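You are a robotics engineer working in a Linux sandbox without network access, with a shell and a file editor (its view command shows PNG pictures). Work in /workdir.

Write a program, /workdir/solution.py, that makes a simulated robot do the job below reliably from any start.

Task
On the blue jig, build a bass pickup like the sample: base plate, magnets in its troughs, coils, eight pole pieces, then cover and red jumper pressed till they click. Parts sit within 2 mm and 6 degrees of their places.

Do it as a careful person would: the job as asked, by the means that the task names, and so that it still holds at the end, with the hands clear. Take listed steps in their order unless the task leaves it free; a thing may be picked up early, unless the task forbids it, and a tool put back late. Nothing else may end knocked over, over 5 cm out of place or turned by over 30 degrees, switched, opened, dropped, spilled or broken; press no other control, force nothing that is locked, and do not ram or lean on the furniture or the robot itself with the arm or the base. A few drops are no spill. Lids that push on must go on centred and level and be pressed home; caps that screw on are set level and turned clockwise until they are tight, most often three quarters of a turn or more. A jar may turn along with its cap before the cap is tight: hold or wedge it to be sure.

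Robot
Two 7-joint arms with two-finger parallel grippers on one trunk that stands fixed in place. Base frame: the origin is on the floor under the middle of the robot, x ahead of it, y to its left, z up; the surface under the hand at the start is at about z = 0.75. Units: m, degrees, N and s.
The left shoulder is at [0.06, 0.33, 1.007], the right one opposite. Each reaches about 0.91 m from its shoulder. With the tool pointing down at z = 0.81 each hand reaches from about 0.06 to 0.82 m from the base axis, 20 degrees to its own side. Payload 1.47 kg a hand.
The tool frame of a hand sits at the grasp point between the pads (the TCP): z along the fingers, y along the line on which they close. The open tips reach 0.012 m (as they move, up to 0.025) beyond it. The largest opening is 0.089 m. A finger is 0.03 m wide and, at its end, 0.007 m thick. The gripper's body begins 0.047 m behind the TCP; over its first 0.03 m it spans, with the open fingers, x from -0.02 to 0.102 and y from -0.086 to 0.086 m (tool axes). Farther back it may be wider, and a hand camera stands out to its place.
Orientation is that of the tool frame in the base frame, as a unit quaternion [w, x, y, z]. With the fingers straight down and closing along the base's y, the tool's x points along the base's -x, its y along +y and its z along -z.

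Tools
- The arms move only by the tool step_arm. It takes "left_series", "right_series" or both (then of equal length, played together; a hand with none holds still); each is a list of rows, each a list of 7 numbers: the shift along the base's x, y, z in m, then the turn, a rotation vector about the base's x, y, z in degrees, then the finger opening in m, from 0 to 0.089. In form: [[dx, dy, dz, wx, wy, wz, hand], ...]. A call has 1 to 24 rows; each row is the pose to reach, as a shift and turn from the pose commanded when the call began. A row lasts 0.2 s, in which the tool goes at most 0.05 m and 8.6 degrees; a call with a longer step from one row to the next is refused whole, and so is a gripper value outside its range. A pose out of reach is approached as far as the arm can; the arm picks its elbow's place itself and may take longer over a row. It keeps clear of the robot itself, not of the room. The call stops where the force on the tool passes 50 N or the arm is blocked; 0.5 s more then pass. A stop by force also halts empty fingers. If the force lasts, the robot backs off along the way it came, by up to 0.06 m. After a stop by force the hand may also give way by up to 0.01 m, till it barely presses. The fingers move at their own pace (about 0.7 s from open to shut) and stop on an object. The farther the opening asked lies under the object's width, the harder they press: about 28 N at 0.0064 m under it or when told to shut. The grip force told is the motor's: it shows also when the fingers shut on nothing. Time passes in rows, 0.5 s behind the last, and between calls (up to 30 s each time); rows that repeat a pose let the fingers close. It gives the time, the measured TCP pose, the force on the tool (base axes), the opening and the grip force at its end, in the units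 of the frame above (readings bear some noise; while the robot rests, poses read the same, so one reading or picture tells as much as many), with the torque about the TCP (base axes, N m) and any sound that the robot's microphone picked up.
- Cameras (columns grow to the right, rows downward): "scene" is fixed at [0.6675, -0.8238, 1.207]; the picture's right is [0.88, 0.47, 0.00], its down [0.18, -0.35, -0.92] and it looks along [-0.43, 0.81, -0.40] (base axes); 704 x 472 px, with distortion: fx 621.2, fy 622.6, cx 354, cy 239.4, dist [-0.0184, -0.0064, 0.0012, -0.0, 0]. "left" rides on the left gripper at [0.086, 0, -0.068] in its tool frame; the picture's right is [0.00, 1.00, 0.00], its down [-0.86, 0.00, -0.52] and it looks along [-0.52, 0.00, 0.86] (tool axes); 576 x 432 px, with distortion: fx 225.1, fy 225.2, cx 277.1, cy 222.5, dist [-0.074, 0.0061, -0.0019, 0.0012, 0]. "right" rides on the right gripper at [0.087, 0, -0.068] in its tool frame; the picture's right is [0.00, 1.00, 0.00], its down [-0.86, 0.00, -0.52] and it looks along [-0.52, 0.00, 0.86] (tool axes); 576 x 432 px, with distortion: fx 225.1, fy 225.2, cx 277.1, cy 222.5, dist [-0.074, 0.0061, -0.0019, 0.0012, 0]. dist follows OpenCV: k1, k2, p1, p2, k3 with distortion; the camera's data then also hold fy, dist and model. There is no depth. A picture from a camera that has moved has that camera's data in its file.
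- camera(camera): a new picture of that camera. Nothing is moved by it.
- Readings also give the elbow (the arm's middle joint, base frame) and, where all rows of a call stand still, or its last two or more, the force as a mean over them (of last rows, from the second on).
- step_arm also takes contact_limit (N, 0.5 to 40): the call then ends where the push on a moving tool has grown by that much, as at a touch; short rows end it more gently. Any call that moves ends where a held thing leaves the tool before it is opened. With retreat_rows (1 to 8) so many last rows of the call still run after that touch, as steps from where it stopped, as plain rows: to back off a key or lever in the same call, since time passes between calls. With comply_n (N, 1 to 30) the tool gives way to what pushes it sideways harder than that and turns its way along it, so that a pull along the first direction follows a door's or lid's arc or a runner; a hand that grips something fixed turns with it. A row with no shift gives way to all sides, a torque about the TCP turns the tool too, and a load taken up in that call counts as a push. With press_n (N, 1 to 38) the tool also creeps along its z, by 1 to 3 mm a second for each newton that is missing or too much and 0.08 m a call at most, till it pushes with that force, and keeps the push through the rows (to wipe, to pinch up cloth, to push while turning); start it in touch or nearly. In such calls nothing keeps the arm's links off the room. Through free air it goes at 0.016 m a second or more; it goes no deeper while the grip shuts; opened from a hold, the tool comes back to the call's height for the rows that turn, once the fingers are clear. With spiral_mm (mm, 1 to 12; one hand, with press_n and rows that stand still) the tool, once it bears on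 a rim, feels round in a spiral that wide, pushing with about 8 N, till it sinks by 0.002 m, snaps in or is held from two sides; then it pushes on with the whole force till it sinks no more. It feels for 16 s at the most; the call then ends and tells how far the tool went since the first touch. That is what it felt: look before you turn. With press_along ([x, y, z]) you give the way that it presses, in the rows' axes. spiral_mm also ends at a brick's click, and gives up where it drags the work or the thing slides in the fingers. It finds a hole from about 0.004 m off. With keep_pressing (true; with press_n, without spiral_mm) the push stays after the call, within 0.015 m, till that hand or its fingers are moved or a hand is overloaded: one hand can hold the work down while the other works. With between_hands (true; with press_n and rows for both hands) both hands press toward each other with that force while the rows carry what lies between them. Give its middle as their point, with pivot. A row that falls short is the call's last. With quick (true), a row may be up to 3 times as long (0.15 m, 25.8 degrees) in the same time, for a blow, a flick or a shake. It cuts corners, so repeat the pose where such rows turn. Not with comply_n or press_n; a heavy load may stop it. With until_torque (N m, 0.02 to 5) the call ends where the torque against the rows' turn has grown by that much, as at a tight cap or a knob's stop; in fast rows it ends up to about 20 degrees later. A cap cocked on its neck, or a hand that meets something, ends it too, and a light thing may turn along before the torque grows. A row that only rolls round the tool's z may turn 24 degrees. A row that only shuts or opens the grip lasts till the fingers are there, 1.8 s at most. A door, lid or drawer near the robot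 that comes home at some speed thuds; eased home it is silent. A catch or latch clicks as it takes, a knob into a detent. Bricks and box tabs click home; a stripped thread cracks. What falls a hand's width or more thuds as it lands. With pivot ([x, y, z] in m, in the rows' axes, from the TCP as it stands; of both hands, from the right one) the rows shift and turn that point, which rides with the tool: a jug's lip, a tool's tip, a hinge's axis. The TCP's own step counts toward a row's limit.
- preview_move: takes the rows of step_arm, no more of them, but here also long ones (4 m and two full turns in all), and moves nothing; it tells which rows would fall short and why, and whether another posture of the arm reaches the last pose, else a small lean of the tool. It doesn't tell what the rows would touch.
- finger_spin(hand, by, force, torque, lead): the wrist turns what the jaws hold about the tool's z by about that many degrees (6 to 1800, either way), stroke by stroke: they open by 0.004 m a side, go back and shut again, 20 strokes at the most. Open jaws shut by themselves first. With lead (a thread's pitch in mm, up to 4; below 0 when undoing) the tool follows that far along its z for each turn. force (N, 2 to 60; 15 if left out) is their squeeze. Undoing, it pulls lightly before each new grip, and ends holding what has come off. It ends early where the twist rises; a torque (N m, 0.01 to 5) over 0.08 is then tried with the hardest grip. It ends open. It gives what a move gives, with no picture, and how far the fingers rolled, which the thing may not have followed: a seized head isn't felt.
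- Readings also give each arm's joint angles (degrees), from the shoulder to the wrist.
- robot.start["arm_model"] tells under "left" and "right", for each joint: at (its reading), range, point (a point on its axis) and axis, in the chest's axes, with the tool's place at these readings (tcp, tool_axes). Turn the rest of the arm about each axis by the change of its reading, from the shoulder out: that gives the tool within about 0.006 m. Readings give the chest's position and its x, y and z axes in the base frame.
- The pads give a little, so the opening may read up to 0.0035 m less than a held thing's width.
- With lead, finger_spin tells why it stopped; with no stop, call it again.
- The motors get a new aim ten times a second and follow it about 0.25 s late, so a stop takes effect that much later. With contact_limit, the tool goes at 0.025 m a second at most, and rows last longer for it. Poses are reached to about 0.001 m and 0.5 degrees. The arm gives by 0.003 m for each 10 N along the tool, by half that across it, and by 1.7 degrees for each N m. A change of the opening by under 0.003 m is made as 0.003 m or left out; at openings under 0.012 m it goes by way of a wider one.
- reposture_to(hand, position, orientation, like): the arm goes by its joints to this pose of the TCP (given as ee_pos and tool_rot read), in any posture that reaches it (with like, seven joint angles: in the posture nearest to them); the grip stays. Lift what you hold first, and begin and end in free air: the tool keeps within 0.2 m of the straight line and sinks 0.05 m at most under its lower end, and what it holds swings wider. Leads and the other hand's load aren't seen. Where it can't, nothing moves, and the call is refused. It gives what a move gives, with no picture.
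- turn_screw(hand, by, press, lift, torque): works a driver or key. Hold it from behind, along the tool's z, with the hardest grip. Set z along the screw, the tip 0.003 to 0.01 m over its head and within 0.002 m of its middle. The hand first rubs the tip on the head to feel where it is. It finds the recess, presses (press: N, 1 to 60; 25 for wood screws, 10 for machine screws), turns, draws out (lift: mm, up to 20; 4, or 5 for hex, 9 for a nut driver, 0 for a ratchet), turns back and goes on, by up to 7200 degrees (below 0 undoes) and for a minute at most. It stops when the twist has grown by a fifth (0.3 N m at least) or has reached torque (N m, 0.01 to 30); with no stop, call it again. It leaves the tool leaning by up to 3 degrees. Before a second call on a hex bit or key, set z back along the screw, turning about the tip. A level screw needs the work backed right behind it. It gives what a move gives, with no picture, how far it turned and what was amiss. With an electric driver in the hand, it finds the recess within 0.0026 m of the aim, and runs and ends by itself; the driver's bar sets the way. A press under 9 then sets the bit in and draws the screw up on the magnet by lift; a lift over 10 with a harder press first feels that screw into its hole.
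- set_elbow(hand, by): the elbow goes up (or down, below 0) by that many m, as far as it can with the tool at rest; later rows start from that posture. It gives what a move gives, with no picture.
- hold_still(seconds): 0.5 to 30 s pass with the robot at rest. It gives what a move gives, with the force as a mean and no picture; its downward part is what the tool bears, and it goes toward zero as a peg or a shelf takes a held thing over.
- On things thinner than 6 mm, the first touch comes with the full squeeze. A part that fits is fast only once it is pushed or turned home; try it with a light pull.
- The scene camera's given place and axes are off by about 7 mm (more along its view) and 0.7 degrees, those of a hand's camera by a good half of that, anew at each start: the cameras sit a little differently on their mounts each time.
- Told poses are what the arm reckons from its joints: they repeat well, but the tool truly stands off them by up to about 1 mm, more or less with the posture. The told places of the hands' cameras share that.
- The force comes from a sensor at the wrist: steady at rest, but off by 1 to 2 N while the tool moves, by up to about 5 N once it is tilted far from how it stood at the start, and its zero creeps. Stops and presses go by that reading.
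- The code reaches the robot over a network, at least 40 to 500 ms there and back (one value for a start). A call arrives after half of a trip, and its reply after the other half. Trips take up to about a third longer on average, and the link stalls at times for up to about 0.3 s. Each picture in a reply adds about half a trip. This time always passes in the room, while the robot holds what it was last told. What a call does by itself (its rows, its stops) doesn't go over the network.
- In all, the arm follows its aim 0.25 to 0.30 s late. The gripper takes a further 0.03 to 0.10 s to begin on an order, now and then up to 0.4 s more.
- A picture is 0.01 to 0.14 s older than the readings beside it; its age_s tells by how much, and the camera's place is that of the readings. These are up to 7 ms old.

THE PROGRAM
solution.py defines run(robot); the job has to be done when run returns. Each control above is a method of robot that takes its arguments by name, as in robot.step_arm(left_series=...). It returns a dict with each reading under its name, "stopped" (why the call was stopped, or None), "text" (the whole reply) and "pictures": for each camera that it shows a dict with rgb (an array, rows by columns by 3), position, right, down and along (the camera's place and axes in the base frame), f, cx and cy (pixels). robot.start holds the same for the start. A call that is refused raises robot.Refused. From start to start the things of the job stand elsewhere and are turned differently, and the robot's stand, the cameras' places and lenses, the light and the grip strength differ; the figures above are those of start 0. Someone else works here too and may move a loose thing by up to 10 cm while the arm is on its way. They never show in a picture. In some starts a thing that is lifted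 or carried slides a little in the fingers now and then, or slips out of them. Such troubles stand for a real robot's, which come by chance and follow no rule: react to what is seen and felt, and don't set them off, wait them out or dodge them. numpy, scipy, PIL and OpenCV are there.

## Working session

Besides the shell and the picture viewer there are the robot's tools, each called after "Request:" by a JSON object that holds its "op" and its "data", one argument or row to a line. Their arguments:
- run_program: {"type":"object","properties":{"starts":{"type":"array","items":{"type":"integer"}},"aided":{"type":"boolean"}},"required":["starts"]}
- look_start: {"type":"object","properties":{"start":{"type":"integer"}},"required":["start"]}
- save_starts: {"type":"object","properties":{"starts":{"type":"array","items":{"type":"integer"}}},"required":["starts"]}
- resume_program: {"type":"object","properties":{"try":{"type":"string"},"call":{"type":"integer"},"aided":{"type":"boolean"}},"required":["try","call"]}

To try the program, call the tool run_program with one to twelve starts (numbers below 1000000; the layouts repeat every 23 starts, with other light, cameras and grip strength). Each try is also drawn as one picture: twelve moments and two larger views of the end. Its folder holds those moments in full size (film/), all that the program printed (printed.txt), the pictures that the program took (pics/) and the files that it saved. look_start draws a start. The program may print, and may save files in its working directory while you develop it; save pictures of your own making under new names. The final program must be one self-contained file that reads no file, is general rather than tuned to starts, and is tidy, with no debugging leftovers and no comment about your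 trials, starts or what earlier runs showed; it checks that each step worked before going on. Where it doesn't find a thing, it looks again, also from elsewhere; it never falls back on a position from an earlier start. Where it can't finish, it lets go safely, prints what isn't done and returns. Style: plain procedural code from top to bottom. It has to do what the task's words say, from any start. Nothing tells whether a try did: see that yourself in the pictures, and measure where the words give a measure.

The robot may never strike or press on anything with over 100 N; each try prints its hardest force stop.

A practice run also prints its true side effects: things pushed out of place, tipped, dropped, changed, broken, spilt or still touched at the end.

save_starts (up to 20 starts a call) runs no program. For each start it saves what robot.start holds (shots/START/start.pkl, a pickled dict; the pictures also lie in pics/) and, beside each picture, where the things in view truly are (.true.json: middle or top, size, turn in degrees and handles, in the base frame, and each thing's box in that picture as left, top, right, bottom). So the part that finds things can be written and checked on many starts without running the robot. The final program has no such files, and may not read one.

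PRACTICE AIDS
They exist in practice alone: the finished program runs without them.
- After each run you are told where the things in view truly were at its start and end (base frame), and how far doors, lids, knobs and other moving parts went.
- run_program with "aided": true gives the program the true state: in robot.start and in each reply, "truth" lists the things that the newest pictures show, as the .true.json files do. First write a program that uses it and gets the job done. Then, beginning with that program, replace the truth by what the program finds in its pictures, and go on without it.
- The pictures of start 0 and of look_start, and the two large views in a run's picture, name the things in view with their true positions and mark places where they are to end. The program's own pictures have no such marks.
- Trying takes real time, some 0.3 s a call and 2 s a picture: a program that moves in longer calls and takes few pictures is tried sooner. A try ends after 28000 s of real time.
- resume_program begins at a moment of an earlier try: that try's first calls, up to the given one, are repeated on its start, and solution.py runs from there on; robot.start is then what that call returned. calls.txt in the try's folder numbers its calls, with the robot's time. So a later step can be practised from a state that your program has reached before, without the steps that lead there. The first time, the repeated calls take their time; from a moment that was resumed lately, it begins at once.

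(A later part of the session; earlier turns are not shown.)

```bash
cd /workdir && wc -l src/*.py dev.py
```

```text
  258 src/a_base.py
  216 src/b_cam.py
  137 src/c_parts.py
  113 src/d_bench.py
  197 src/e_locate.py
  222 src/f_plan.py
  330 src/g_act.py
   93 src/h_main.py
  138 dev.py
 1704 total
```

```bash
cd /workdir && cat src/a_base.py src/b_cam.py
```

```text
"""Builds a bass pickup on the blue jig. Lengths are in metres, angles in degrees."""
import itertools
import math

import cv2
import numpy as np
from scipy.spatial.transform import Rotation

MM = 0.001
UP = np.array([0.0, 0.0, 1.0])
HANDS = ("left", "right")
TABLE = 0.75
OPEN = 0.089
FREE_HEIGHT = TABLE + 0.056
LOAD_HEIGHT = TABLE + 0.045
FULL_STRETCH = 0.644
CAMERA_PLACE = np.array([0.086, 0.0, -0.068])
CAMERA_AXIS = np.array([-0.515, 0.0, 0.857])

state = {}


# ---------------------------------------------------------------- frames

def frame(x=0.0, y=0.0, z=0.0, yaw=0.0, pitch=0.0, roll=0.0):
    (cy, sy), (cp, sp), (cr, sr) = ((math.cos(angle), math.sin(angle)) for angle in map(math.radians, (yaw, pitch, roll)))
    return np.array([[cy * cp, cy * sp * sr - sy * cr, cy * sp * cr + sy * sr, x],
                     [sy * cp, sy * sp * sr + cy * cr, sy * sp * cr - cy * sr, y],
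                     [-sp, cp * sr, cp * cr, z], [0, 0, 0, 1]])


def hand_frame(point, yaw, tilt=0.0):
    """Fingers down with the camera toward `yaw`; a positive tilt raises the camera's side."""
    return frame(*point, yaw=yaw, pitch=-tilt, roll=180.0)


def nudge(step):
    """The small motion of a shift and a rotation vector in radians."""
    pose = np.eye(4)
    pose[:3, :3] = cv2.Rodrigues(np.array(step[3:6], float))[0]
    pose[:3, 3] = step[:3]
    return pose


def shifted(pose, shift):
    pose = pose.copy()
    pose[:3, 3] += shift
    return pose


def apply(pose, points):
    return np.asarray(points) @ pose[:3, :3].T + pose[:3, 3]


def inverse(pose):
    return np.linalg.inv(pose)


def norm(vectors):
    return np.linalg.norm(vectors, axis=-1)


def unit(vectors):
    return vectors / np.maximum(norm(vectors), 1e-9)[..., None]


def wrap(angle):
    return (angle + 180.0) % 360.0 - 180.0


def heading(vector):
    return float(np.degrees(np.arctan2(vector[1], vector[0])))


def turn_between(start, end):
    return Rotation.from_matrix(end[:3, :3] @ start[:3, :3].T).as_rotvec(degrees=True)


def apart(one, other):
    """The distance of two poses over the table."""
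    return float(norm(one[:2, 3] - other[:2, 3]))


# ---------------------------------------------------------------- the arms

def tip_length(gap):
    """How far the fingertips stand beyond the TCP; they swing on 55 mm links."""
    return float(np.sqrt(0.055 ** 2 - (gap / 2 - 0.0089) ** 2)) - 0.0294


def lowest(pose, gap):
    """The height of the fingertips' lowest corner."""
    corners = [[x, side * (gap / 2 + 0.007), tip_length(gap)] for x in (-0.015, 0.015) for side in (-1, 1)]
    return float(apply(pose, corners)[:, 2].min())


def raised(pose, height=FREE_HEIGHT):
    """The pose, lifted as far as it takes for the fingertips to pass over everything on the bench."""
    return shifted(pose, UP * max(height - lowest(pose, 0.02), 0))


def posture(hand, pose):
    """The distance from shoulder to wrist at a pose, and the degrees of roll that the last joint has left."""
    centre = (pose[:3, 3] - 0.247 * pose[:3, 2] - state["shoulder"][hand]) @ pose[:3, :3]
    span = math.hypot(math.hypot(centre[0], centre[1]) - 0.076, centre[2])
    return span, 162 - abs(math.degrees(math.atan2(centre[1], centre[0]))) - 36 * abs(pose[2, 0])


def reachable(hand, pose, spare=0.0):
    span, roll = posture(hand, pose)
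    return 0.19 < span < FULL_STRETCH - spare and roll > 0


def bearing(hand, point):
    return heading(point[:2] - state["shoulder"][hand][:2])


def drawn_in(hand, pose):
    """The pose, moved toward the shoulder as far as the arm's length demands."""
    for _ in range(3):
        excess = max(posture(hand, pose)[0] - FULL_STRETCH, 0.0)
        pose = shifted(pose, -excess * np.append(unit(pose[:2, 3] - state["shoulder"][hand][:2]), 0))
    return pose


def measured(hand):
    w, x, y, z = state["reading"][hand + "_tool_rot"]
    pose = frame(*state["reading"][hand + "_ee_pos"])
    pose[:3, :3] = Rotation.from_quat([x, y, z, w]).as_matrix()
    return pose


def finger_gap(hand):
    return state["reading"][hand + "_finger_gap"]


def play(hand, poses, **options):
    """Sends one row per pose. Returns why the arm stopped, or None."""
    for first in range(0, len(poses), 24):
        chunk, start = poses[first:first + 24], state["aim"][hand]
        rows = [[*(pose[:3, 3] - start[:3, 3]).tolist(), *turn_between(start, pose).tolist(),
                 float(state["gap"][hand])] for pose in chunk]
        reply = state["reading"] = state["robot"].step_arm(**{hand + "_series": rows}, **options)
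        state["heard"] += " " + str(reply.get("heard", ""))
        here = measured(hand)
        shift, turn = norm(here[:3, 3] - chunk[-1][:3, 3]), norm(turn_between(here, chunk[-1]))
        state["aim"][hand] = here if reply["stopped"] or shift > 0.0018 or turn > 1.5 else chunk[-1]
        if reply["stopped"] or ((shift > 0.008 or turn > 5) and "press_n" not in options):
            return reply["stopped"] or "fell short"
    return None


def rows_between(hand, start, end, step=0.04):
    """Poses on a straight line, turning the way round that the last joint allows."""
    yaws = [heading(pose[:3, 1]) + 90 for pose in (start, end)]
    bearings = [bearing(hand, pose[:3, 3]) for pose in (start, end)]
    spin = wrap(yaws[1] - bearings[1]) - wrap(yaws[0] - bearings[0]) + wrap(bearings[1] - bearings[0])
    leans = [frame(yaw=-yaw) @ pose for yaw, pose in zip(yaws, (start, end))]
    lean, shift = turn_between(*leans), end[:3, 3] - start[:3, 3]
    count = max(1, int(np.ceil(max(norm(shift) / step, np.hypot(spin, norm(lean)) / 7.2))))
    poses = []
    for part in np.arange(1, count + 1) / count:
        pose = frame(yaw=yaws[0] + spin * part) @ nudge([0, 0, 0, *np.radians(lean * part)]) @ leans[0]
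        pose[:3, 3] = start[:3, 3] + shift * part
        poses.append(pose)
    return poses


def move(hand, end, step=0.04, rest=1, **options):
    return play(hand, rows_between(hand, state["aim"][hand], end, step) + [end] * rest, **options)


def rise(hand, by):
    return move(hand, drawn_in(hand, shifted(state["aim"][hand], UP * by)), step=0.01 if by < 0.04 else 0.03)


def set_fingers(hand, gap):
    state["gap"][hand] = gap
    return play(hand, [state["aim"][hand]] * 3)


def cross(hand, end, gap=None, height=FREE_HEIGHT, step=0.036):
    """Up, across and down to a pose."""
    start = state["aim"][hand]
    over_start, over_end = (drawn_in(hand, raised(pose, height)) for pose in (start, end))
    ascent = rows_between(hand, start, over_start, 0.025) if over_start[2, 3] > start[2, 3] + MM else []
    across = [drawn_in(hand, raised(pose, height)) for pose in rows_between(hand, over_start, over_end, step)]
    descent = rows_between(hand, over_end, end, 0.025) if over_end[2, 3] > end[2, 3] + MM else []
    if gap is not None and abs(gap - state["gap"][hand]) > MM:
        if ascent:
            play(hand, ascent)
        ascent, state["gap"][hand] = [], gap
        across += [across[-1]] * max(0, 4 - len(across))
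    return play(hand, ascent + across + descent + [(across + descent)[-1]] * 2)


def carry(hand, end, below):
    """Takes a load, which hangs `below` the fingertips, to a pose: slowly and no higher than need be."""
    return cross(hand, drawn_in(hand, end), height=LOAD_HEIGHT + below, step=0.012)


def twisted(hand):
    """Whether the arm has drifted into a posture that leaves its joints little room."""
    angles = state["reading"][hand + "_joint angles"]
    return max(abs(angles[0] + bearing(hand, measured(hand)[:3, 3])), abs(angles[2])) > 75 or abs(angles[4]) > 95


def unfold(hand, pose):
    """Takes the arm by its joints to a pose, with the elbow up."""
    x, y, z, w = Rotation.from_matrix(pose[:3, :3]).as_quat()
    state["reading"] = state["robot"].reposture_to(
        hand=hand, position=pose[:3, 3].tolist(), orientation=[w, x, y, z], like=[0, -10, 0, 110, 0, 70, 0])
    state["aim"][hand] = measured(hand)


def untwist(hand):
    """Brings an empty hand high up before its shoulder and gives the arm its plain posture there."""
    ready = hand_frame(state["shoulder"][hand] + [0.45, 0, -0.02], 0)
    rise(hand, ready[2, 3] - state["aim"][hand][2, 3])
    cross(hand, ready)
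    unfold(hand, ready)


def travel(hand, end, gap):
    """Takes an empty hand to a pose, with the other hand out of the way. Returns why the arm stopped, or None."""
    other = HANDS[hand == "left"]
    if state["busy"] == other:
        park(other)
    state["busy"] = hand
    if twisted(hand):
        untwist(hand)
    stopped = cross(hand, end, gap)
    if stopped and twisted(hand):
        untwist(hand)
        stopped = cross(hand, end, gap)
    return stopped


def park(hand):
    state["busy"] = hand
    point = state["shoulder"][hand] + [0.27, 0.2 if hand == "left" else -0.2, -0.02]
    travel(hand, hand_frame(point, bearing(hand, point)), None)
    state["busy"] = None


def pointing_at(hand, point, distance, spare=0.01):
    """The most upright pose in reach whose fingers point at a spot from a distance."""
    for tilt in range(0, 56, 5):
        pose = hand_frame(point, bearing(hand, point), tilt) @ frame(z=-distance)
        if reachable(hand, pose, spare):
            return pose
    return drawn_in(hand, hand_frame(point, bearing(hand, point), 45) @ frame(z=-distance))


def nearer_hand(point):
    return min(HANDS, key=lambda hand: norm(point[:2] - state["shoulder"][hand][:2]))


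# ---------------------------------------------------------------- pictures

def take_view(hand):
    picture = state["robot"].camera(camera=hand)["pictures"][hand]
    return make_view(hand, picture, measured(hand), finger_gap(hand))


def make_view(hand, picture, tool, gap):
    told = frame(*picture["position"])
    told[:3, :3] = Rotation.from_matrix(np.array([picture[k] for k in ("right", "down", "along")]).T).as_matrix()
    return {"hand": hand, "rgb": picture["rgb"], "told": told, "tool": tool, "gap": gap,
            "focus": np.array([picture["f"], picture["fy"]]), "centre": np.array([picture["cx"], picture["cy"]]),
            "dist": picture["dist"], "blockers": hand_boxes(tool, gap)}


def camera_pose(view):
    return view["told"] @ state["mount"][view["hand"]]


def colours(view):
    return view["rgb"].astype(np.float32) * state["gain"][view["hand"]]


def share_of(view, *shades):
    """How well each pixel fits a shade: bounds on log red/green, log green/blue and brightness."""
    red, green, blue = cv2.split(cv2.log(colours(view) + 8))
    traits, best = (red - green, green - blue, (red + green + blue) / 3), 0
    for reddish, greenish, bright in shades:
        bounds = (reddish, greenish, np.log(np.add(bright, 8)).tolist())
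        margins = [np.minimum(trait - low, high - trait) for trait, (low, high) in zip(traits, bounds)]
        best = np.maximum(best, np.clip(np.minimum.reduce(margins) / 0.08 + 0.5, 0, 1))
    return best


def project(view, points, camera=None):
    local = apply(inverse(camera_pose(view) if camera is None else camera), points)
    depth = np.maximum(local[..., 2], MM)
    x, y = np.clip(local[..., 0] / depth, -3, 3), np.clip(local[..., 1] / depth, -3, 3)
    k1, k2, p1, p2 = view["dist"][:4]
    square = x * x + y * y
    radial = 1 + square * (k1 + k2 * square)
    bent = np.stack([x * radial + 2 * p1 * x * y + p2 * (square + 2 * x * x),
                     y * radial + 2 * p2 * x * y + p1 * (square + 2 * y * y)], -1)
    return bent * view["focus"] + view["centre"]


def sample(image, pixels):
    pixels = pixels.astype(np.float32)
    return cv2.remap(image, pixels[..., 0], pixels[..., 1], cv2.INTER_LINEAR, borderMode=cv2.BORDER_REPLICATE)


def hand_boxes(tool, gap):
    """Boxes (pose, half sizes) round the fingers and their links."""
    tip, boxes = tip_length(gap), []
    for side in (-1, 1):
        boxes.append((tool @ frame(0, side * (gap / 2 + 0.005), tip - 0.029), np.array([0.017, 0.006, 0.031])))
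        boxes.append((tool @ frame(0, side * (gap / 2 + 0.01), tip - 0.046), np.array([0.02, 0.011, 0.026])))
        boxes.append((tool @ frame(0, side * (gap / 4 + 0.043), tip - 0.075), np.array([0.022, 0.043 - gap / 4, 0.027])))
    return boxes


def visible(view, points, blockers=()):
    """Which points lie in the picture with no box between them and the camera."""
    pixels, eye = project(view, points), camera_pose(view)[:3, 3]
    seen = (pixels.min(-1) > 3) & (pixels[..., 0] < view["rgb"].shape[1] - 4) & (pixels[..., 1] < 395)
    for pose, half in [*view["blockers"], *blockers]:
        origin = apply(inverse(pose), eye)
        way = (points - eye) @ pose[:3, :3] + 1e-12
        one, other = (-half - origin) / way, (half - origin) / way
        enter, leave = np.minimum(one, other).max(-1), np.maximum(one, other).min(-1)
        seen &= ~((enter < leave) & (enter < 1) & (leave > 0))
    return seen


def silhouette(view, pose, half):
    """The mask of the pixels that a box covers."""
    corners = apply(pose, np.reshape(np.meshgrid(*np.outer(half, [-1, 1])), (3, -1)).T)
    mask = np.zeros(view["rgb"].shape[:2], np.uint8)
    return cv2.fillConvexPoly(mask, cv2.convexHull(project(view, corners).round().astype(np.int32)), 1) > 0


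def plan_grid(centre, half_length, half_width, cell):
    """Points in the plane of a pose; columns run along its x, rows along its y."""
    x, y = np.meshgrid(*(np.arange(-round(half / cell), round(half / cell) + 1) * cell for half in (half_length, half_width)))
    return apply(centre, np.stack([x, y, 0 * x], -1))


def from_above(view, image, grid):
    """An image's values on a grid of points, and how sharply the view shows each of them (0 if not at all)."""
    coarse, size = grid[::3, ::3], grid.shape[1::-1]
    rays = camera_pose(view)[:3, 3] - coarse
    sharpness = visible(view, coarse) * rays[..., 2] / norm(rays) ** 3
    sharpness = cv2.resize(cv2.erode(sharpness, np.ones((2, 2))), None, fx=3, fy=3, interpolation=cv2.INTER_NEAREST)
    return sample(image, project(view, grid)), sharpness[:size[1], :size[0]]


def mean_at(views, points, picture):
    """The mean of `picture(view)` at those of the points that the views show."""
    values = np.concatenate([sample(picture(view), project(view, points)[None])[0][visible(view, points)] for view in views])
    return float(values.mean()) if len(values) else 0.0


# ---------------------------------------------------------------- fitting a part's edges to pictures
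# An outline has one row per edge point: its place, the edge's direction, the way out of the part, the normals of
# the two faces that meet there, and the mix of red, green, blue and colourfulness that falls on the way out.
# A point counts in a picture where just one of its two faces is turned to the camera.

def edge(start, end, outward, one, other, mix):
    count = max(1, int(norm(end - start) / 2))
    points = start + (end - start) * ((np.arange(count) + 0.5) / count)[:, None]
    return np.hstack([points * MM, np.tile(np.r_[unit(end - start), outward, one, other, mix], (count, 1))])


def box(half_length, half_width):
    return np.array([[1, -1, 0], [1, 1, 0], [-1, 1, 0], [-1, -1, 0]]) * [half_length, half_width, 0]


def circle(radius, x=0.0, y=0.0):
    angles = np.arange(16) * np.pi / 8
    return np.stack([np.cos(angles), np.sin(angles), 0 * angles], -1) * radius * 1.02 + [x, y, 0]


def sides(corners):
    ends = np.roll(corners, -1, 0)
    normals = unit(np.cross(ends - corners, UP))
    return zip(corners, ends, normals, np.roll(normals, -1, 0))


def rim(corners, top, mix):
    """The edges of a top face; sizes in mm."""
    return np.vstack([edge(start + top * UP, end + top * UP, out, UP, 0 * UP, mix) for start, end, out, _ in sides(corners)])


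def prism(corners, top, mix, steepest=0.0):
    """The edges of an upright body that can stand out against its background; sizes in mm.

    A foot edge is left out where its side is seen at a slope of less than `steepest`.
    """
    rows = []
    for start, end, out, following in sides(corners):
        rows += [edge(start + top * UP, end + top * UP, out + UP, UP, out, mix),
                 edge(start, end, out - UP, -UP, out - steepest * UP, mix),
                 edge(end, end + top * UP, out + following, out, following, mix)]
    return np.vstack(rows)


def carried(pose, outline):
    """An outline as it lies in another frame."""
    directions = (outline[:, 3:15].reshape(-1, 3) @ pose[:3, :3].T).reshape(-1, 12)
    return np.hstack([apply(pose, outline[:, :3]), directions, outline[:, 15:]])


def find_edges(view, image, outline, pose, window, blockers):
    """For each visible outline point, the strongest fall of colour across it within `window` pixels."""
    placed = carried(pose, outline)
    one, other = (np.sum(placed[:, k:k + 3] * (camera_pose(view)[:3, 3] - placed[:, :3]), -1) > 0 for k in (9, 12))
    keep = (one != other) & visible(view, placed[:, :3], blockers)
    if not keep.any():
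        return None
    placed = placed[keep]
    pixels = project(view, placed[:, :3])
    along, out = (project(view, placed[:, :3] + 1e-4 * placed[:, k:k + 3]) - pixels for k in (3, 6))
    along = unit(along)
    across = along[:, ::-1] * [1, -1]
    across *= np.sign(np.sum(across * out, -1) + 1e-12)[:, None]
    offsets = np.arange(-window - 1.5, window + 1.6, 0.5)
    lines = pixels[:, None] + offsets[None, :, None] * across[:, None]
    profile = sum(sample(image, lines + k * along[:, None]) for k in (-1, 0, 1)) / 3
    profile = np.einsum("nkc,nc->nk", profile, placed[:, 15:])
    fall = profile[:, :-4] - profile[:, 4:]
    offsets = offsets[2:-2]
    best = 1 + np.argmax((fall * (1 - 0.4 * (offsets / (window + 0.5)) ** 2))[:, 1:-1], 1)
    before, peak, after = (fall[np.arange(len(best)), best + k] for k in (-1, 0, 1))
    shift = offsets[best] + np.clip(0.25 * (after - before) / np.maximum(2 * peak - before - after, 1e-3), -0.5, 0.5)
    return outline[keep, :3], pixels + shift[:, None] * across, across, np.clip((peak - 5) / 15, 0, 1)


def fit(outline, views, pose, leeway, windows=(6, 3, 2, 2), blockers=(), mount=False):
    """Moves a pose, and with `mount` the camera on its hand too, until the outline lies on the edges.

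    `leeway` is the expected error of the six freedoms (mm and degrees, in the part's axes).
    Returns the pose and the share of the visible points that lie on an edge.
    """
    hand = views[0]["hand"]
    images = [np.dstack([rgb, np.abs(rgb[..., 0] - rgb[..., 2])]) for rgb in map(colours, views)]
    leeway = np.r_[leeway, [4, 4, 4, 0.6, 0.6, 0.6] if mount else []]
    spread = leeway * np.resize(np.repeat([MM, np.pi / 180], 3), len(leeway))
    start, start_mount, step = pose, state["mount"][hand], np.zeros(len(spread))

    def misses(step, edges):
        offset = start_mount @ nudge(step[6:] * spread[6:]) if mount else None
        return np.concatenate([
            np.sum((project(view, apply(start @ nudge(step * spread), points),
                            view["told"] @ offset if mount else None) - found) * across, -1)
            for view, points, found, across, _ in edges])

    for window in windows:
        edges = [(view, *found) for view, image in zip(views, images)
                 if (found := find_edges(view, image, outline, pose, window, blockers))]
        if not edges:
            return start, 0.0
        strength = np.concatenate([found[4] for found in edges])
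        miss = misses(step, edges)
        slopes = np.stack([(misses(step + 0.01 * axis, edges) - miss) / 0.01 for axis in np.eye(len(step))], -1)
        change = np.zeros(len(step))
        for scale in (window, window / 2, window / 4, window / 4):
            weight = strength / (1 + ((miss + slopes @ change) / scale) ** 2) ** 2
            normal = slopes.T * weight @ slopes + np.eye(len(step))
            change = -np.linalg.solve(normal, slopes.T * weight @ miss + step)
        step, miss = step + change, miss + slopes @ change
        pose = start @ nudge(step * spread)
        if mount:
            state["mount"][hand] = start_mount @ nudge(step[6:] * spread[6:])
    return pose, float(np.mean((np.abs(miss) < 1.0) & (strength > 0.4)))
```

```bash
cd /workdir && cat src/c_parts.py src/d_bench.py
```

```text
# ---------------------------------------------------------------- the parts
# A part's frame sits in the middle of its underside, with x along its length. Sizes here are in mm.

ANY = (-9, 9)
WOOD = (0.3, 0.66), (0.06, 0.42), (15, 150)
TAN = (0.1, 0.3), (0.16, 0.45), (70, 220)
BLUE = (-9, -0.12), (-9, -0.15), (25, 250)
BRASS = (-0.1, 0.4), (0.42, 1.2), (45, 400)
COPPER = (0.5, 1.0), (0.55, 1.2), (48, 220)
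SHINY_COPPER = (0.2, 0.6), (0.26, 0.7), (150, 290)
GLARE = (-0.2, 0.25), (-0.2, 0.8), (235, 900)
STEEL = (-0.1, 0.13), (-0.2, 0.04), (68, 160)
CREAM = (-0.08, 0.17), (-0.05, 0.19), (135, 900)
SILVER = (-0.2, 0.17), (-0.22, 0.11), (118, 900)
BLACK = (-0.2, 0.17), (-0.25, 0.07), (-4, 125)
RED = (0.7, 9), (-0.3, 0.3), (45, 220)
PINK = (0.52, 9), (-0.15, 0.15), (112, 260)

BLUER = np.array([-0.7, 0.0, 0.7, 0.0])
YELLOWER = np.array([-0.35, 1.0, -0.55, 0.0])
GREYER = np.array([0.0, 0.0, 0.0, -1.0])
BLACKER = np.array([-0.1, -0.1, -0.1, -0.9])
WHITER = np.array([0.0, 0.2, 0.4, 0.0])
REDDER = np.array([0.5, -0.85, 0.0, 0.0])

BORES = [(x, 0) for x in (-28.5, -9.5, 9.5, 28.5)]
POLE_PLACES = [(x, y) for y in (11.5, -11.5) for x, _ in BORES]
COIL_PINS = [(x * MM, y * MM) for x in (-41.5, 41.5) for y in (-11.5, 11.5)]
TERMINAL = np.array([57.0, 13.0, 3.0]) * MM


def define(name, size, shades, outline, **more):
    """A kind of part. One with a wrong side down has a `righting`: the grip that takes it (tilt, floor, inset; see
    `grip_on`), and the tilt and roll of the hand that lets it go, so that it tips onto the next side."""
    return {"name": name, "size": np.array(size) * MM, "shades": shades, "outline": outline,
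            "holes": [], "round": False, "righting": None, "bases": (0,), "ground": [WOOD, TAN, BLUE, BRASS], **more}


def lying(part, outline, **more):
    """A round part on its side, its top toward +x; `upright` is its standing frame as seen from the lying one."""
    width, _, height = part["size"]
    upright = frame(-height / 2, 0, width / 2, pitch=90)
    outline = carried(upright, part["outline"]) if outline is None else outline
    return define(part["name"], np.array([height, width, width]) / MM, part["shades"], outline,
                  upright=upright, ground=part["ground"] + [BLACK], **more)


def coil_outline(bores):
    return np.vstack([rim(box(45, 10.5), 13, WHITER), *(rim(circle(5.1, *bore), 13, -WHITER) for bore in bores)])


FLANGE, FRAME = rim(box(65.2, 25.2), 2.6, YELLOWER), rim(box(48.5, 25.2), 4.6, YELLOWER)
JIG = define("jig", (160, 80, 16), [BLUE], carried(frame(z=4 * MM), prism(box(80, 40), 12, BLUER, 0.42)), ground=[WOOD, TAN])
SAMPLE = define("sample", (96, 48, 31), [BLACK], None, holes=POLE_PLACES, ground=[WOOD, TAN, BRASS, CREAM])
STAND = define("sample's stand", (140, 94, 34), [], None)
PLATE = define("base plate", (130, 50, 4.6), [BRASS, GLARE], bases=(4,), ground=[WOOD, TAN, BLUE],
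               outline=np.vstack([FLANGE[abs(FLANGE[:, 0]) > 0.051], FRAME[abs(FRAME[:, 1]) > 0.025]]))
MAGNET = define("magnet", (76, 10, 5), [STEEL], prism(box(38, 5), 5, GREYER), bases=(12, 0))
COIL = define("coil", (90, 21, 13), [CREAM], coil_outline(BORES), holes=BORES)
POLE = define("pole piece", (9.5, 9.5, 18), [SILVER], rim(circle(4.3), 17.7, WHITER), round=True)
COVER = define("cover", (96, 48, 18), [BLACK], prism(box(48, 24), 18, BLACKER))
JUMPER = define("red jumper", (12, 12, 15), [RED, PINK], prism(circle(6), 15, REDDER), round=True)
PIN = define("pin", (6, 6, 12), [], None, round=True)
LYING_POLE = lying(POLE, rim(box(8.5, 3), 8, WHITER), righting=((55, MM, 4.5 * MM), -26, 0))
LYING_JUMPER = lying(JUMPER, None, righting=((55, MM, 3 * MM), -20, 0))
UPTURNED_JUMPER = {**JUMPER, "righting": ((-10, 3 * MM, 6 * MM), 50, 0)}
SIDE_MAGNET = define("magnet", (76, 5, 10), [STEEL], prism(box(38, 2.5), 10, GREYER), bases=(12, 0), righting=((0, 3.5 * MM), 0, 40))
SHADED_MAGNET = {**SIDE_MAGNET, "shades": [STEEL, BLACK], "ground": [BRASS, GLARE]}
WINDING = rim(box(44, 5), 20.5, -WHITER)
SIDE_COIL = define("coil", (90, 13, 21), [COPPER, SHINY_COPPER, GLARE], ground=[WOOD, TAN, BLUE, BRASS, CREAM],
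                   outline=np.vstack([rim(box(45, 6.5), 21, WHITER), WINDING[abs(WINDING[:, 0]) < 0.043]]),
                   righting=((0, 10 * MM), 0, 40))


# ---------------------------------------------------------------- finding parts

def is_small(part):
    return bool(part["size"][0] < 0.05)


def beyond(part, points):
    """How far points, given in a part's frame, lie outside its footprint (below 0 inside)."""
    if part["round"]:
        return norm(points[..., :2]) - part["size"][0] / 2
    return (np.abs(points[..., :2]) - part["size"][:2] / 2).max(-1)


def body(part, pose, margin=0.0):
    """The box (pose, half sizes) that a part fills."""
    return pose @ frame(z=part["size"][2] / 2), part["size"] / 2 + margin


def level(pose, height=TABLE):
    return frame(*pose[:2, 3], height, heading(pose[:3, 0]))


def slant(pose):
    return float(np.degrees(np.arccos(np.clip(pose[2, 2], -1, 1))))


def stencils(part, yaw, cell):
    """Weights that average over a part's top face, less its holes, and over a band around it."""
    reach = norm(part["size"][:2]) / 2 + 0.007
    points = plan_grid(frame(yaw=-yaw), reach, reach, cell)
    outside = beyond(part, points)
    hole = np.min([norm(points[..., :2] - np.multiply(place, MM)) for place in part["holes"]] + [outside + 1], 0)
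    face, band = (outside < -0.0012) & (hole > 0.0062), (outside > 0.001) & (outside < 0.006)
    return ((face / face.sum() - 0.8 * (hole < 0.004) / max((hole < 0.004).sum(), 1)).astype(np.float32),
            (band / band.sum()).astype(np.float32))


def search(part, views, centre, half_length, half_width, bases=None, least=0.4):
    """Places in an area where the views show a part's shade and shape on bare ground, as (score, pose), best first."""
    cell, found = max(0.001, min(0.003, part["size"][0] / 40)), []
    images = [cv2.merge([share_of(view, *part["shades"]), share_of(view, *part["ground"])]) for view in views]
    yaws = [0] if part["round"] else np.arange(0, 180, 15 if is_small(part) else 6)
    for base in np.multiply(bases or part["bases"], MM):
        top = TABLE + base + part["size"][2] * (0.75 if "upright" in part else 1)
        grid, total, weight = plan_grid(level(centre, top), half_length, half_width, cell), 0, 1e-9
        for view, image in zip(views, images):
            values, sharpness = from_above(view, image, grid)
            total, weight = total + values * sharpness[..., None] ** 2, weight + sharpness[..., None] ** 2
        shade, ground = cv2.split((total / weight).astype(np.float32))
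        clutter = (shade + (1 - ground) * (weight[..., 0] > 1e-6)).astype(np.float32) / 2
        scores = np.array([cv2.filter2D(shade, -1, face, borderType=cv2.BORDER_CONSTANT) - cv2.filter2D(clutter, -1, band)
                           for face, band in (stencils(part, yaw, cell) for yaw in yaws)])
        best = scores.max(0)
        for row, column in np.argwhere((best > least) & (best == cv2.dilate(best, np.ones((7, 7))))):
            yaw = heading(centre[:3, 0]) + yaws[scores[:, row, column].argmax()]
            found.append((float(best[row, column]), frame(*grid[row, column, :2], TABLE + base, yaw)))
    kept = []
    for score, pose in sorted(found, key=lambda entry: -entry[0]):
        if all(beyond(part, apply(inverse(other), pose[:3, 3])) > 0.4 * part["size"][1] for _, other in kept):
            kept.append((score, pose))
    return kept


# ---------------------------------------------------------------- the jig and the bench around it

JIG_TOP = 16 * MM
WOOD_COLOUR = np.array([130.0, 80.0, 62.0])
BENCH = (0.62, 0.32)
CELL = 0.002
CLUTTER = 0.02


def find_jig():
    """Looks down from high up. The jig's x axis is made to point to the robot's right."""
    for forward, outward in ((0.42, -0.06), (0.62, -0.06), (0.42, 0.2), (0.3, -0.06)):
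        found = []
        for hand in HANDS:
            point = state["shoulder"][hand] + [forward, outward if hand == "left" else -outward, 0.04]
            unfold(hand, hand_frame(point, 0, 28))
            view = take_view(hand)
            for score, pose in search(JIG, [view], frame(*camera_pose(view)[:3, 3]), 0.55, 0.55, least=0.3)[:2]:
                pose, share = fit(JIG["outline"], [view], pose, (8, 8, 2, 0.3, 0.3, 5))
                found += [(share * score / norm(pose[:3, 3] - point), pose)] * (share > 0.5)
        if found:
            jig = level(max(found, key=lambda entry: entry[0])[1])
            return jig if jig[1, 0] < 0 else jig @ frame(yaw=180)
    return None


def calibrate(hand, jig):
    """Finds how the camera sits on its hand, from a touch of the jig and views all round it. Returns whether they agree."""
    state["mount"][hand] = np.eye(4)
    top = apply(jig, [0, 0, JIG_TOP])
    over = pointing_at(hand, top, 0.07, spare=0.02)
    views = []
    for roll, along in ((-135, 0), (-45, 0), (-45, 0.06), (45, -0.06), (45, 0), (135, 0)):
        travel(hand, drawn_in(hand, shifted(over @ frame(yaw=roll), jig[:3, 0] * along)), OPEN)
        views.append(take_view(hand))
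    around = apply(jig, [[[x, y, 0] for x in np.linspace(-0.16, 0.16, 40)] for y in (-0.09, -0.06, 0.06, 0.09)])
    wood = np.vstack([sample(view["rgb"], project(view, around))[visible(view, around)] for view in views]).astype(float)
    state["gain"][hand] = (WOOD_COLOUR / np.median(wood[wood[:, 0] > 1.25 * wood[:, 1]], 0)).astype(np.float32)
    height = TABLE
    touch = pointing_at(hand, top, 0.02, spare=0.015)
    if reachable(hand, touch):
        drop = touch[2, 3] - lowest(touch, 0.02)
        touch[2, 3] = top[2] + drop
        travel(hand, shifted(touch, UP * 0.006), 0.02)
        if move(hand, shifted(touch, -UP * 0.006), step=0.001, rest=0, contact_limit=3):
            height = measured(hand)[2, 3] - drop - JIG_TOP
    state["jig"][hand], share = fit(JIG["outline"], views, level(jig, height), (8, 8, 0.02, 0.01, 0.01, 3), (16, 10, 6, 3, 2, 2), mount=True)
    return share > 0.7


def cells(points):
    """Rows and columns of points in the map of heights."""
    local = apply(inverse(state["bench"]), points)[..., :2]
    index = np.round((np.clip(local, np.negative(BENCH), BENCH) + BENCH) / CELL).astype(int)
    return index[..., 1], index[..., 0]


def carve(views, centre, half, without=None):
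    """Renews the map of heights round a spot: space is empty where a view looks through it at something lower."""
    spot = np.round(apply(inverse(state["bench"]), centre)[:2] / CELL) * CELL
    grid = plan_grid(state["bench"] @ frame(*spot), half, half, CELL)
    ceilings = []
    for view in views:
        ceiling = np.full(view["rgb"].shape[:2], CLUTTER, np.float32)
        for shade, height in ((BLUE, JIG_TOP), (TAN, 0.012), (WOOD, 0.0)):
            ceiling[share_of(view, shade) > 0.3] = height
        if without is not None:
            ceiling[silhouette(view, *without)] = 0.0
        ceilings.append(ceiling)
    heights, known = np.zeros(grid.shape[:2]), np.ones(grid.shape[:2], bool)
    for height in np.arange(0.002, CLUTTER, 0.0025):
        looks = [from_above(view, ceiling, grid + UP * height) for view, ceiling in zip(views, ceilings)]
        heights[np.all([(ceiling > height) | (sharpness == 0) for ceiling, sharpness in looks], 0)] = height + 0.001
        known &= np.max([sharpness for _, sharpness in looks], 0) > 8
    for _, pole in search(POLE, views, state["bench"] @ frame(*spot), half + 0.01, half + 0.01, least=0.55):
        if without is None or np.any(np.abs(apply(inverse(without[0]), pole[:3, 3]))[:2] > without[1][:2]):
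            heights[norm(grid[..., :2] - pole[:2, 3]) < 0.006] = CLUTTER
    state["heights"][cells(grid[known])] = heights[known]


def heights_at(points):
    """How high things stand on the table under some points."""
    heights = state["heights"][cells(points)]
    for part, pose, height in state["fixtures"]:
        heights = np.where(beyond(part, apply(inverse(pose), points)) < 0.002, np.maximum(heights, height), heights)
    return heights


def look_down_at(spots, distance):
    """One view of each spot, by the nearer hand."""
    views = []
    for hand in sorted(HANDS, key=lambda hand: hand != state["busy"]):
        for spot in spots:
            if nearer_hand(spot) == hand:
                travel(hand, pointing_at(hand, spot, distance), OPEN)
                views.append(take_view(hand))
    return views


def survey(wide=False):
    """Looks over the bench, for leads on the parts and for the map of heights."""
    alongs, acrosses = (np.arange(0.42, -0.6, -0.14), (-0.13, 0.02, 0.17)) if wide else (np.arange(0.35, -0.5, -0.14), (-0.08, 0.1))
    spots = [apply(state["bench"], [along, across, 0]) for k, along in enumerate(alongs) for across in acrosses[::1 - 2 * (k % 2)]]
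    state["survey"], state["tried"] = look_down_at(spots, 0.14), []
    map_bench(spots)


def map_bench(spots):
    for spot in spots:
        near = sorted(state["survey"], key=lambda view: norm(camera_pose(view)[:3, 3] - spot))
        carve(near[:5], spot, 0.11)
```

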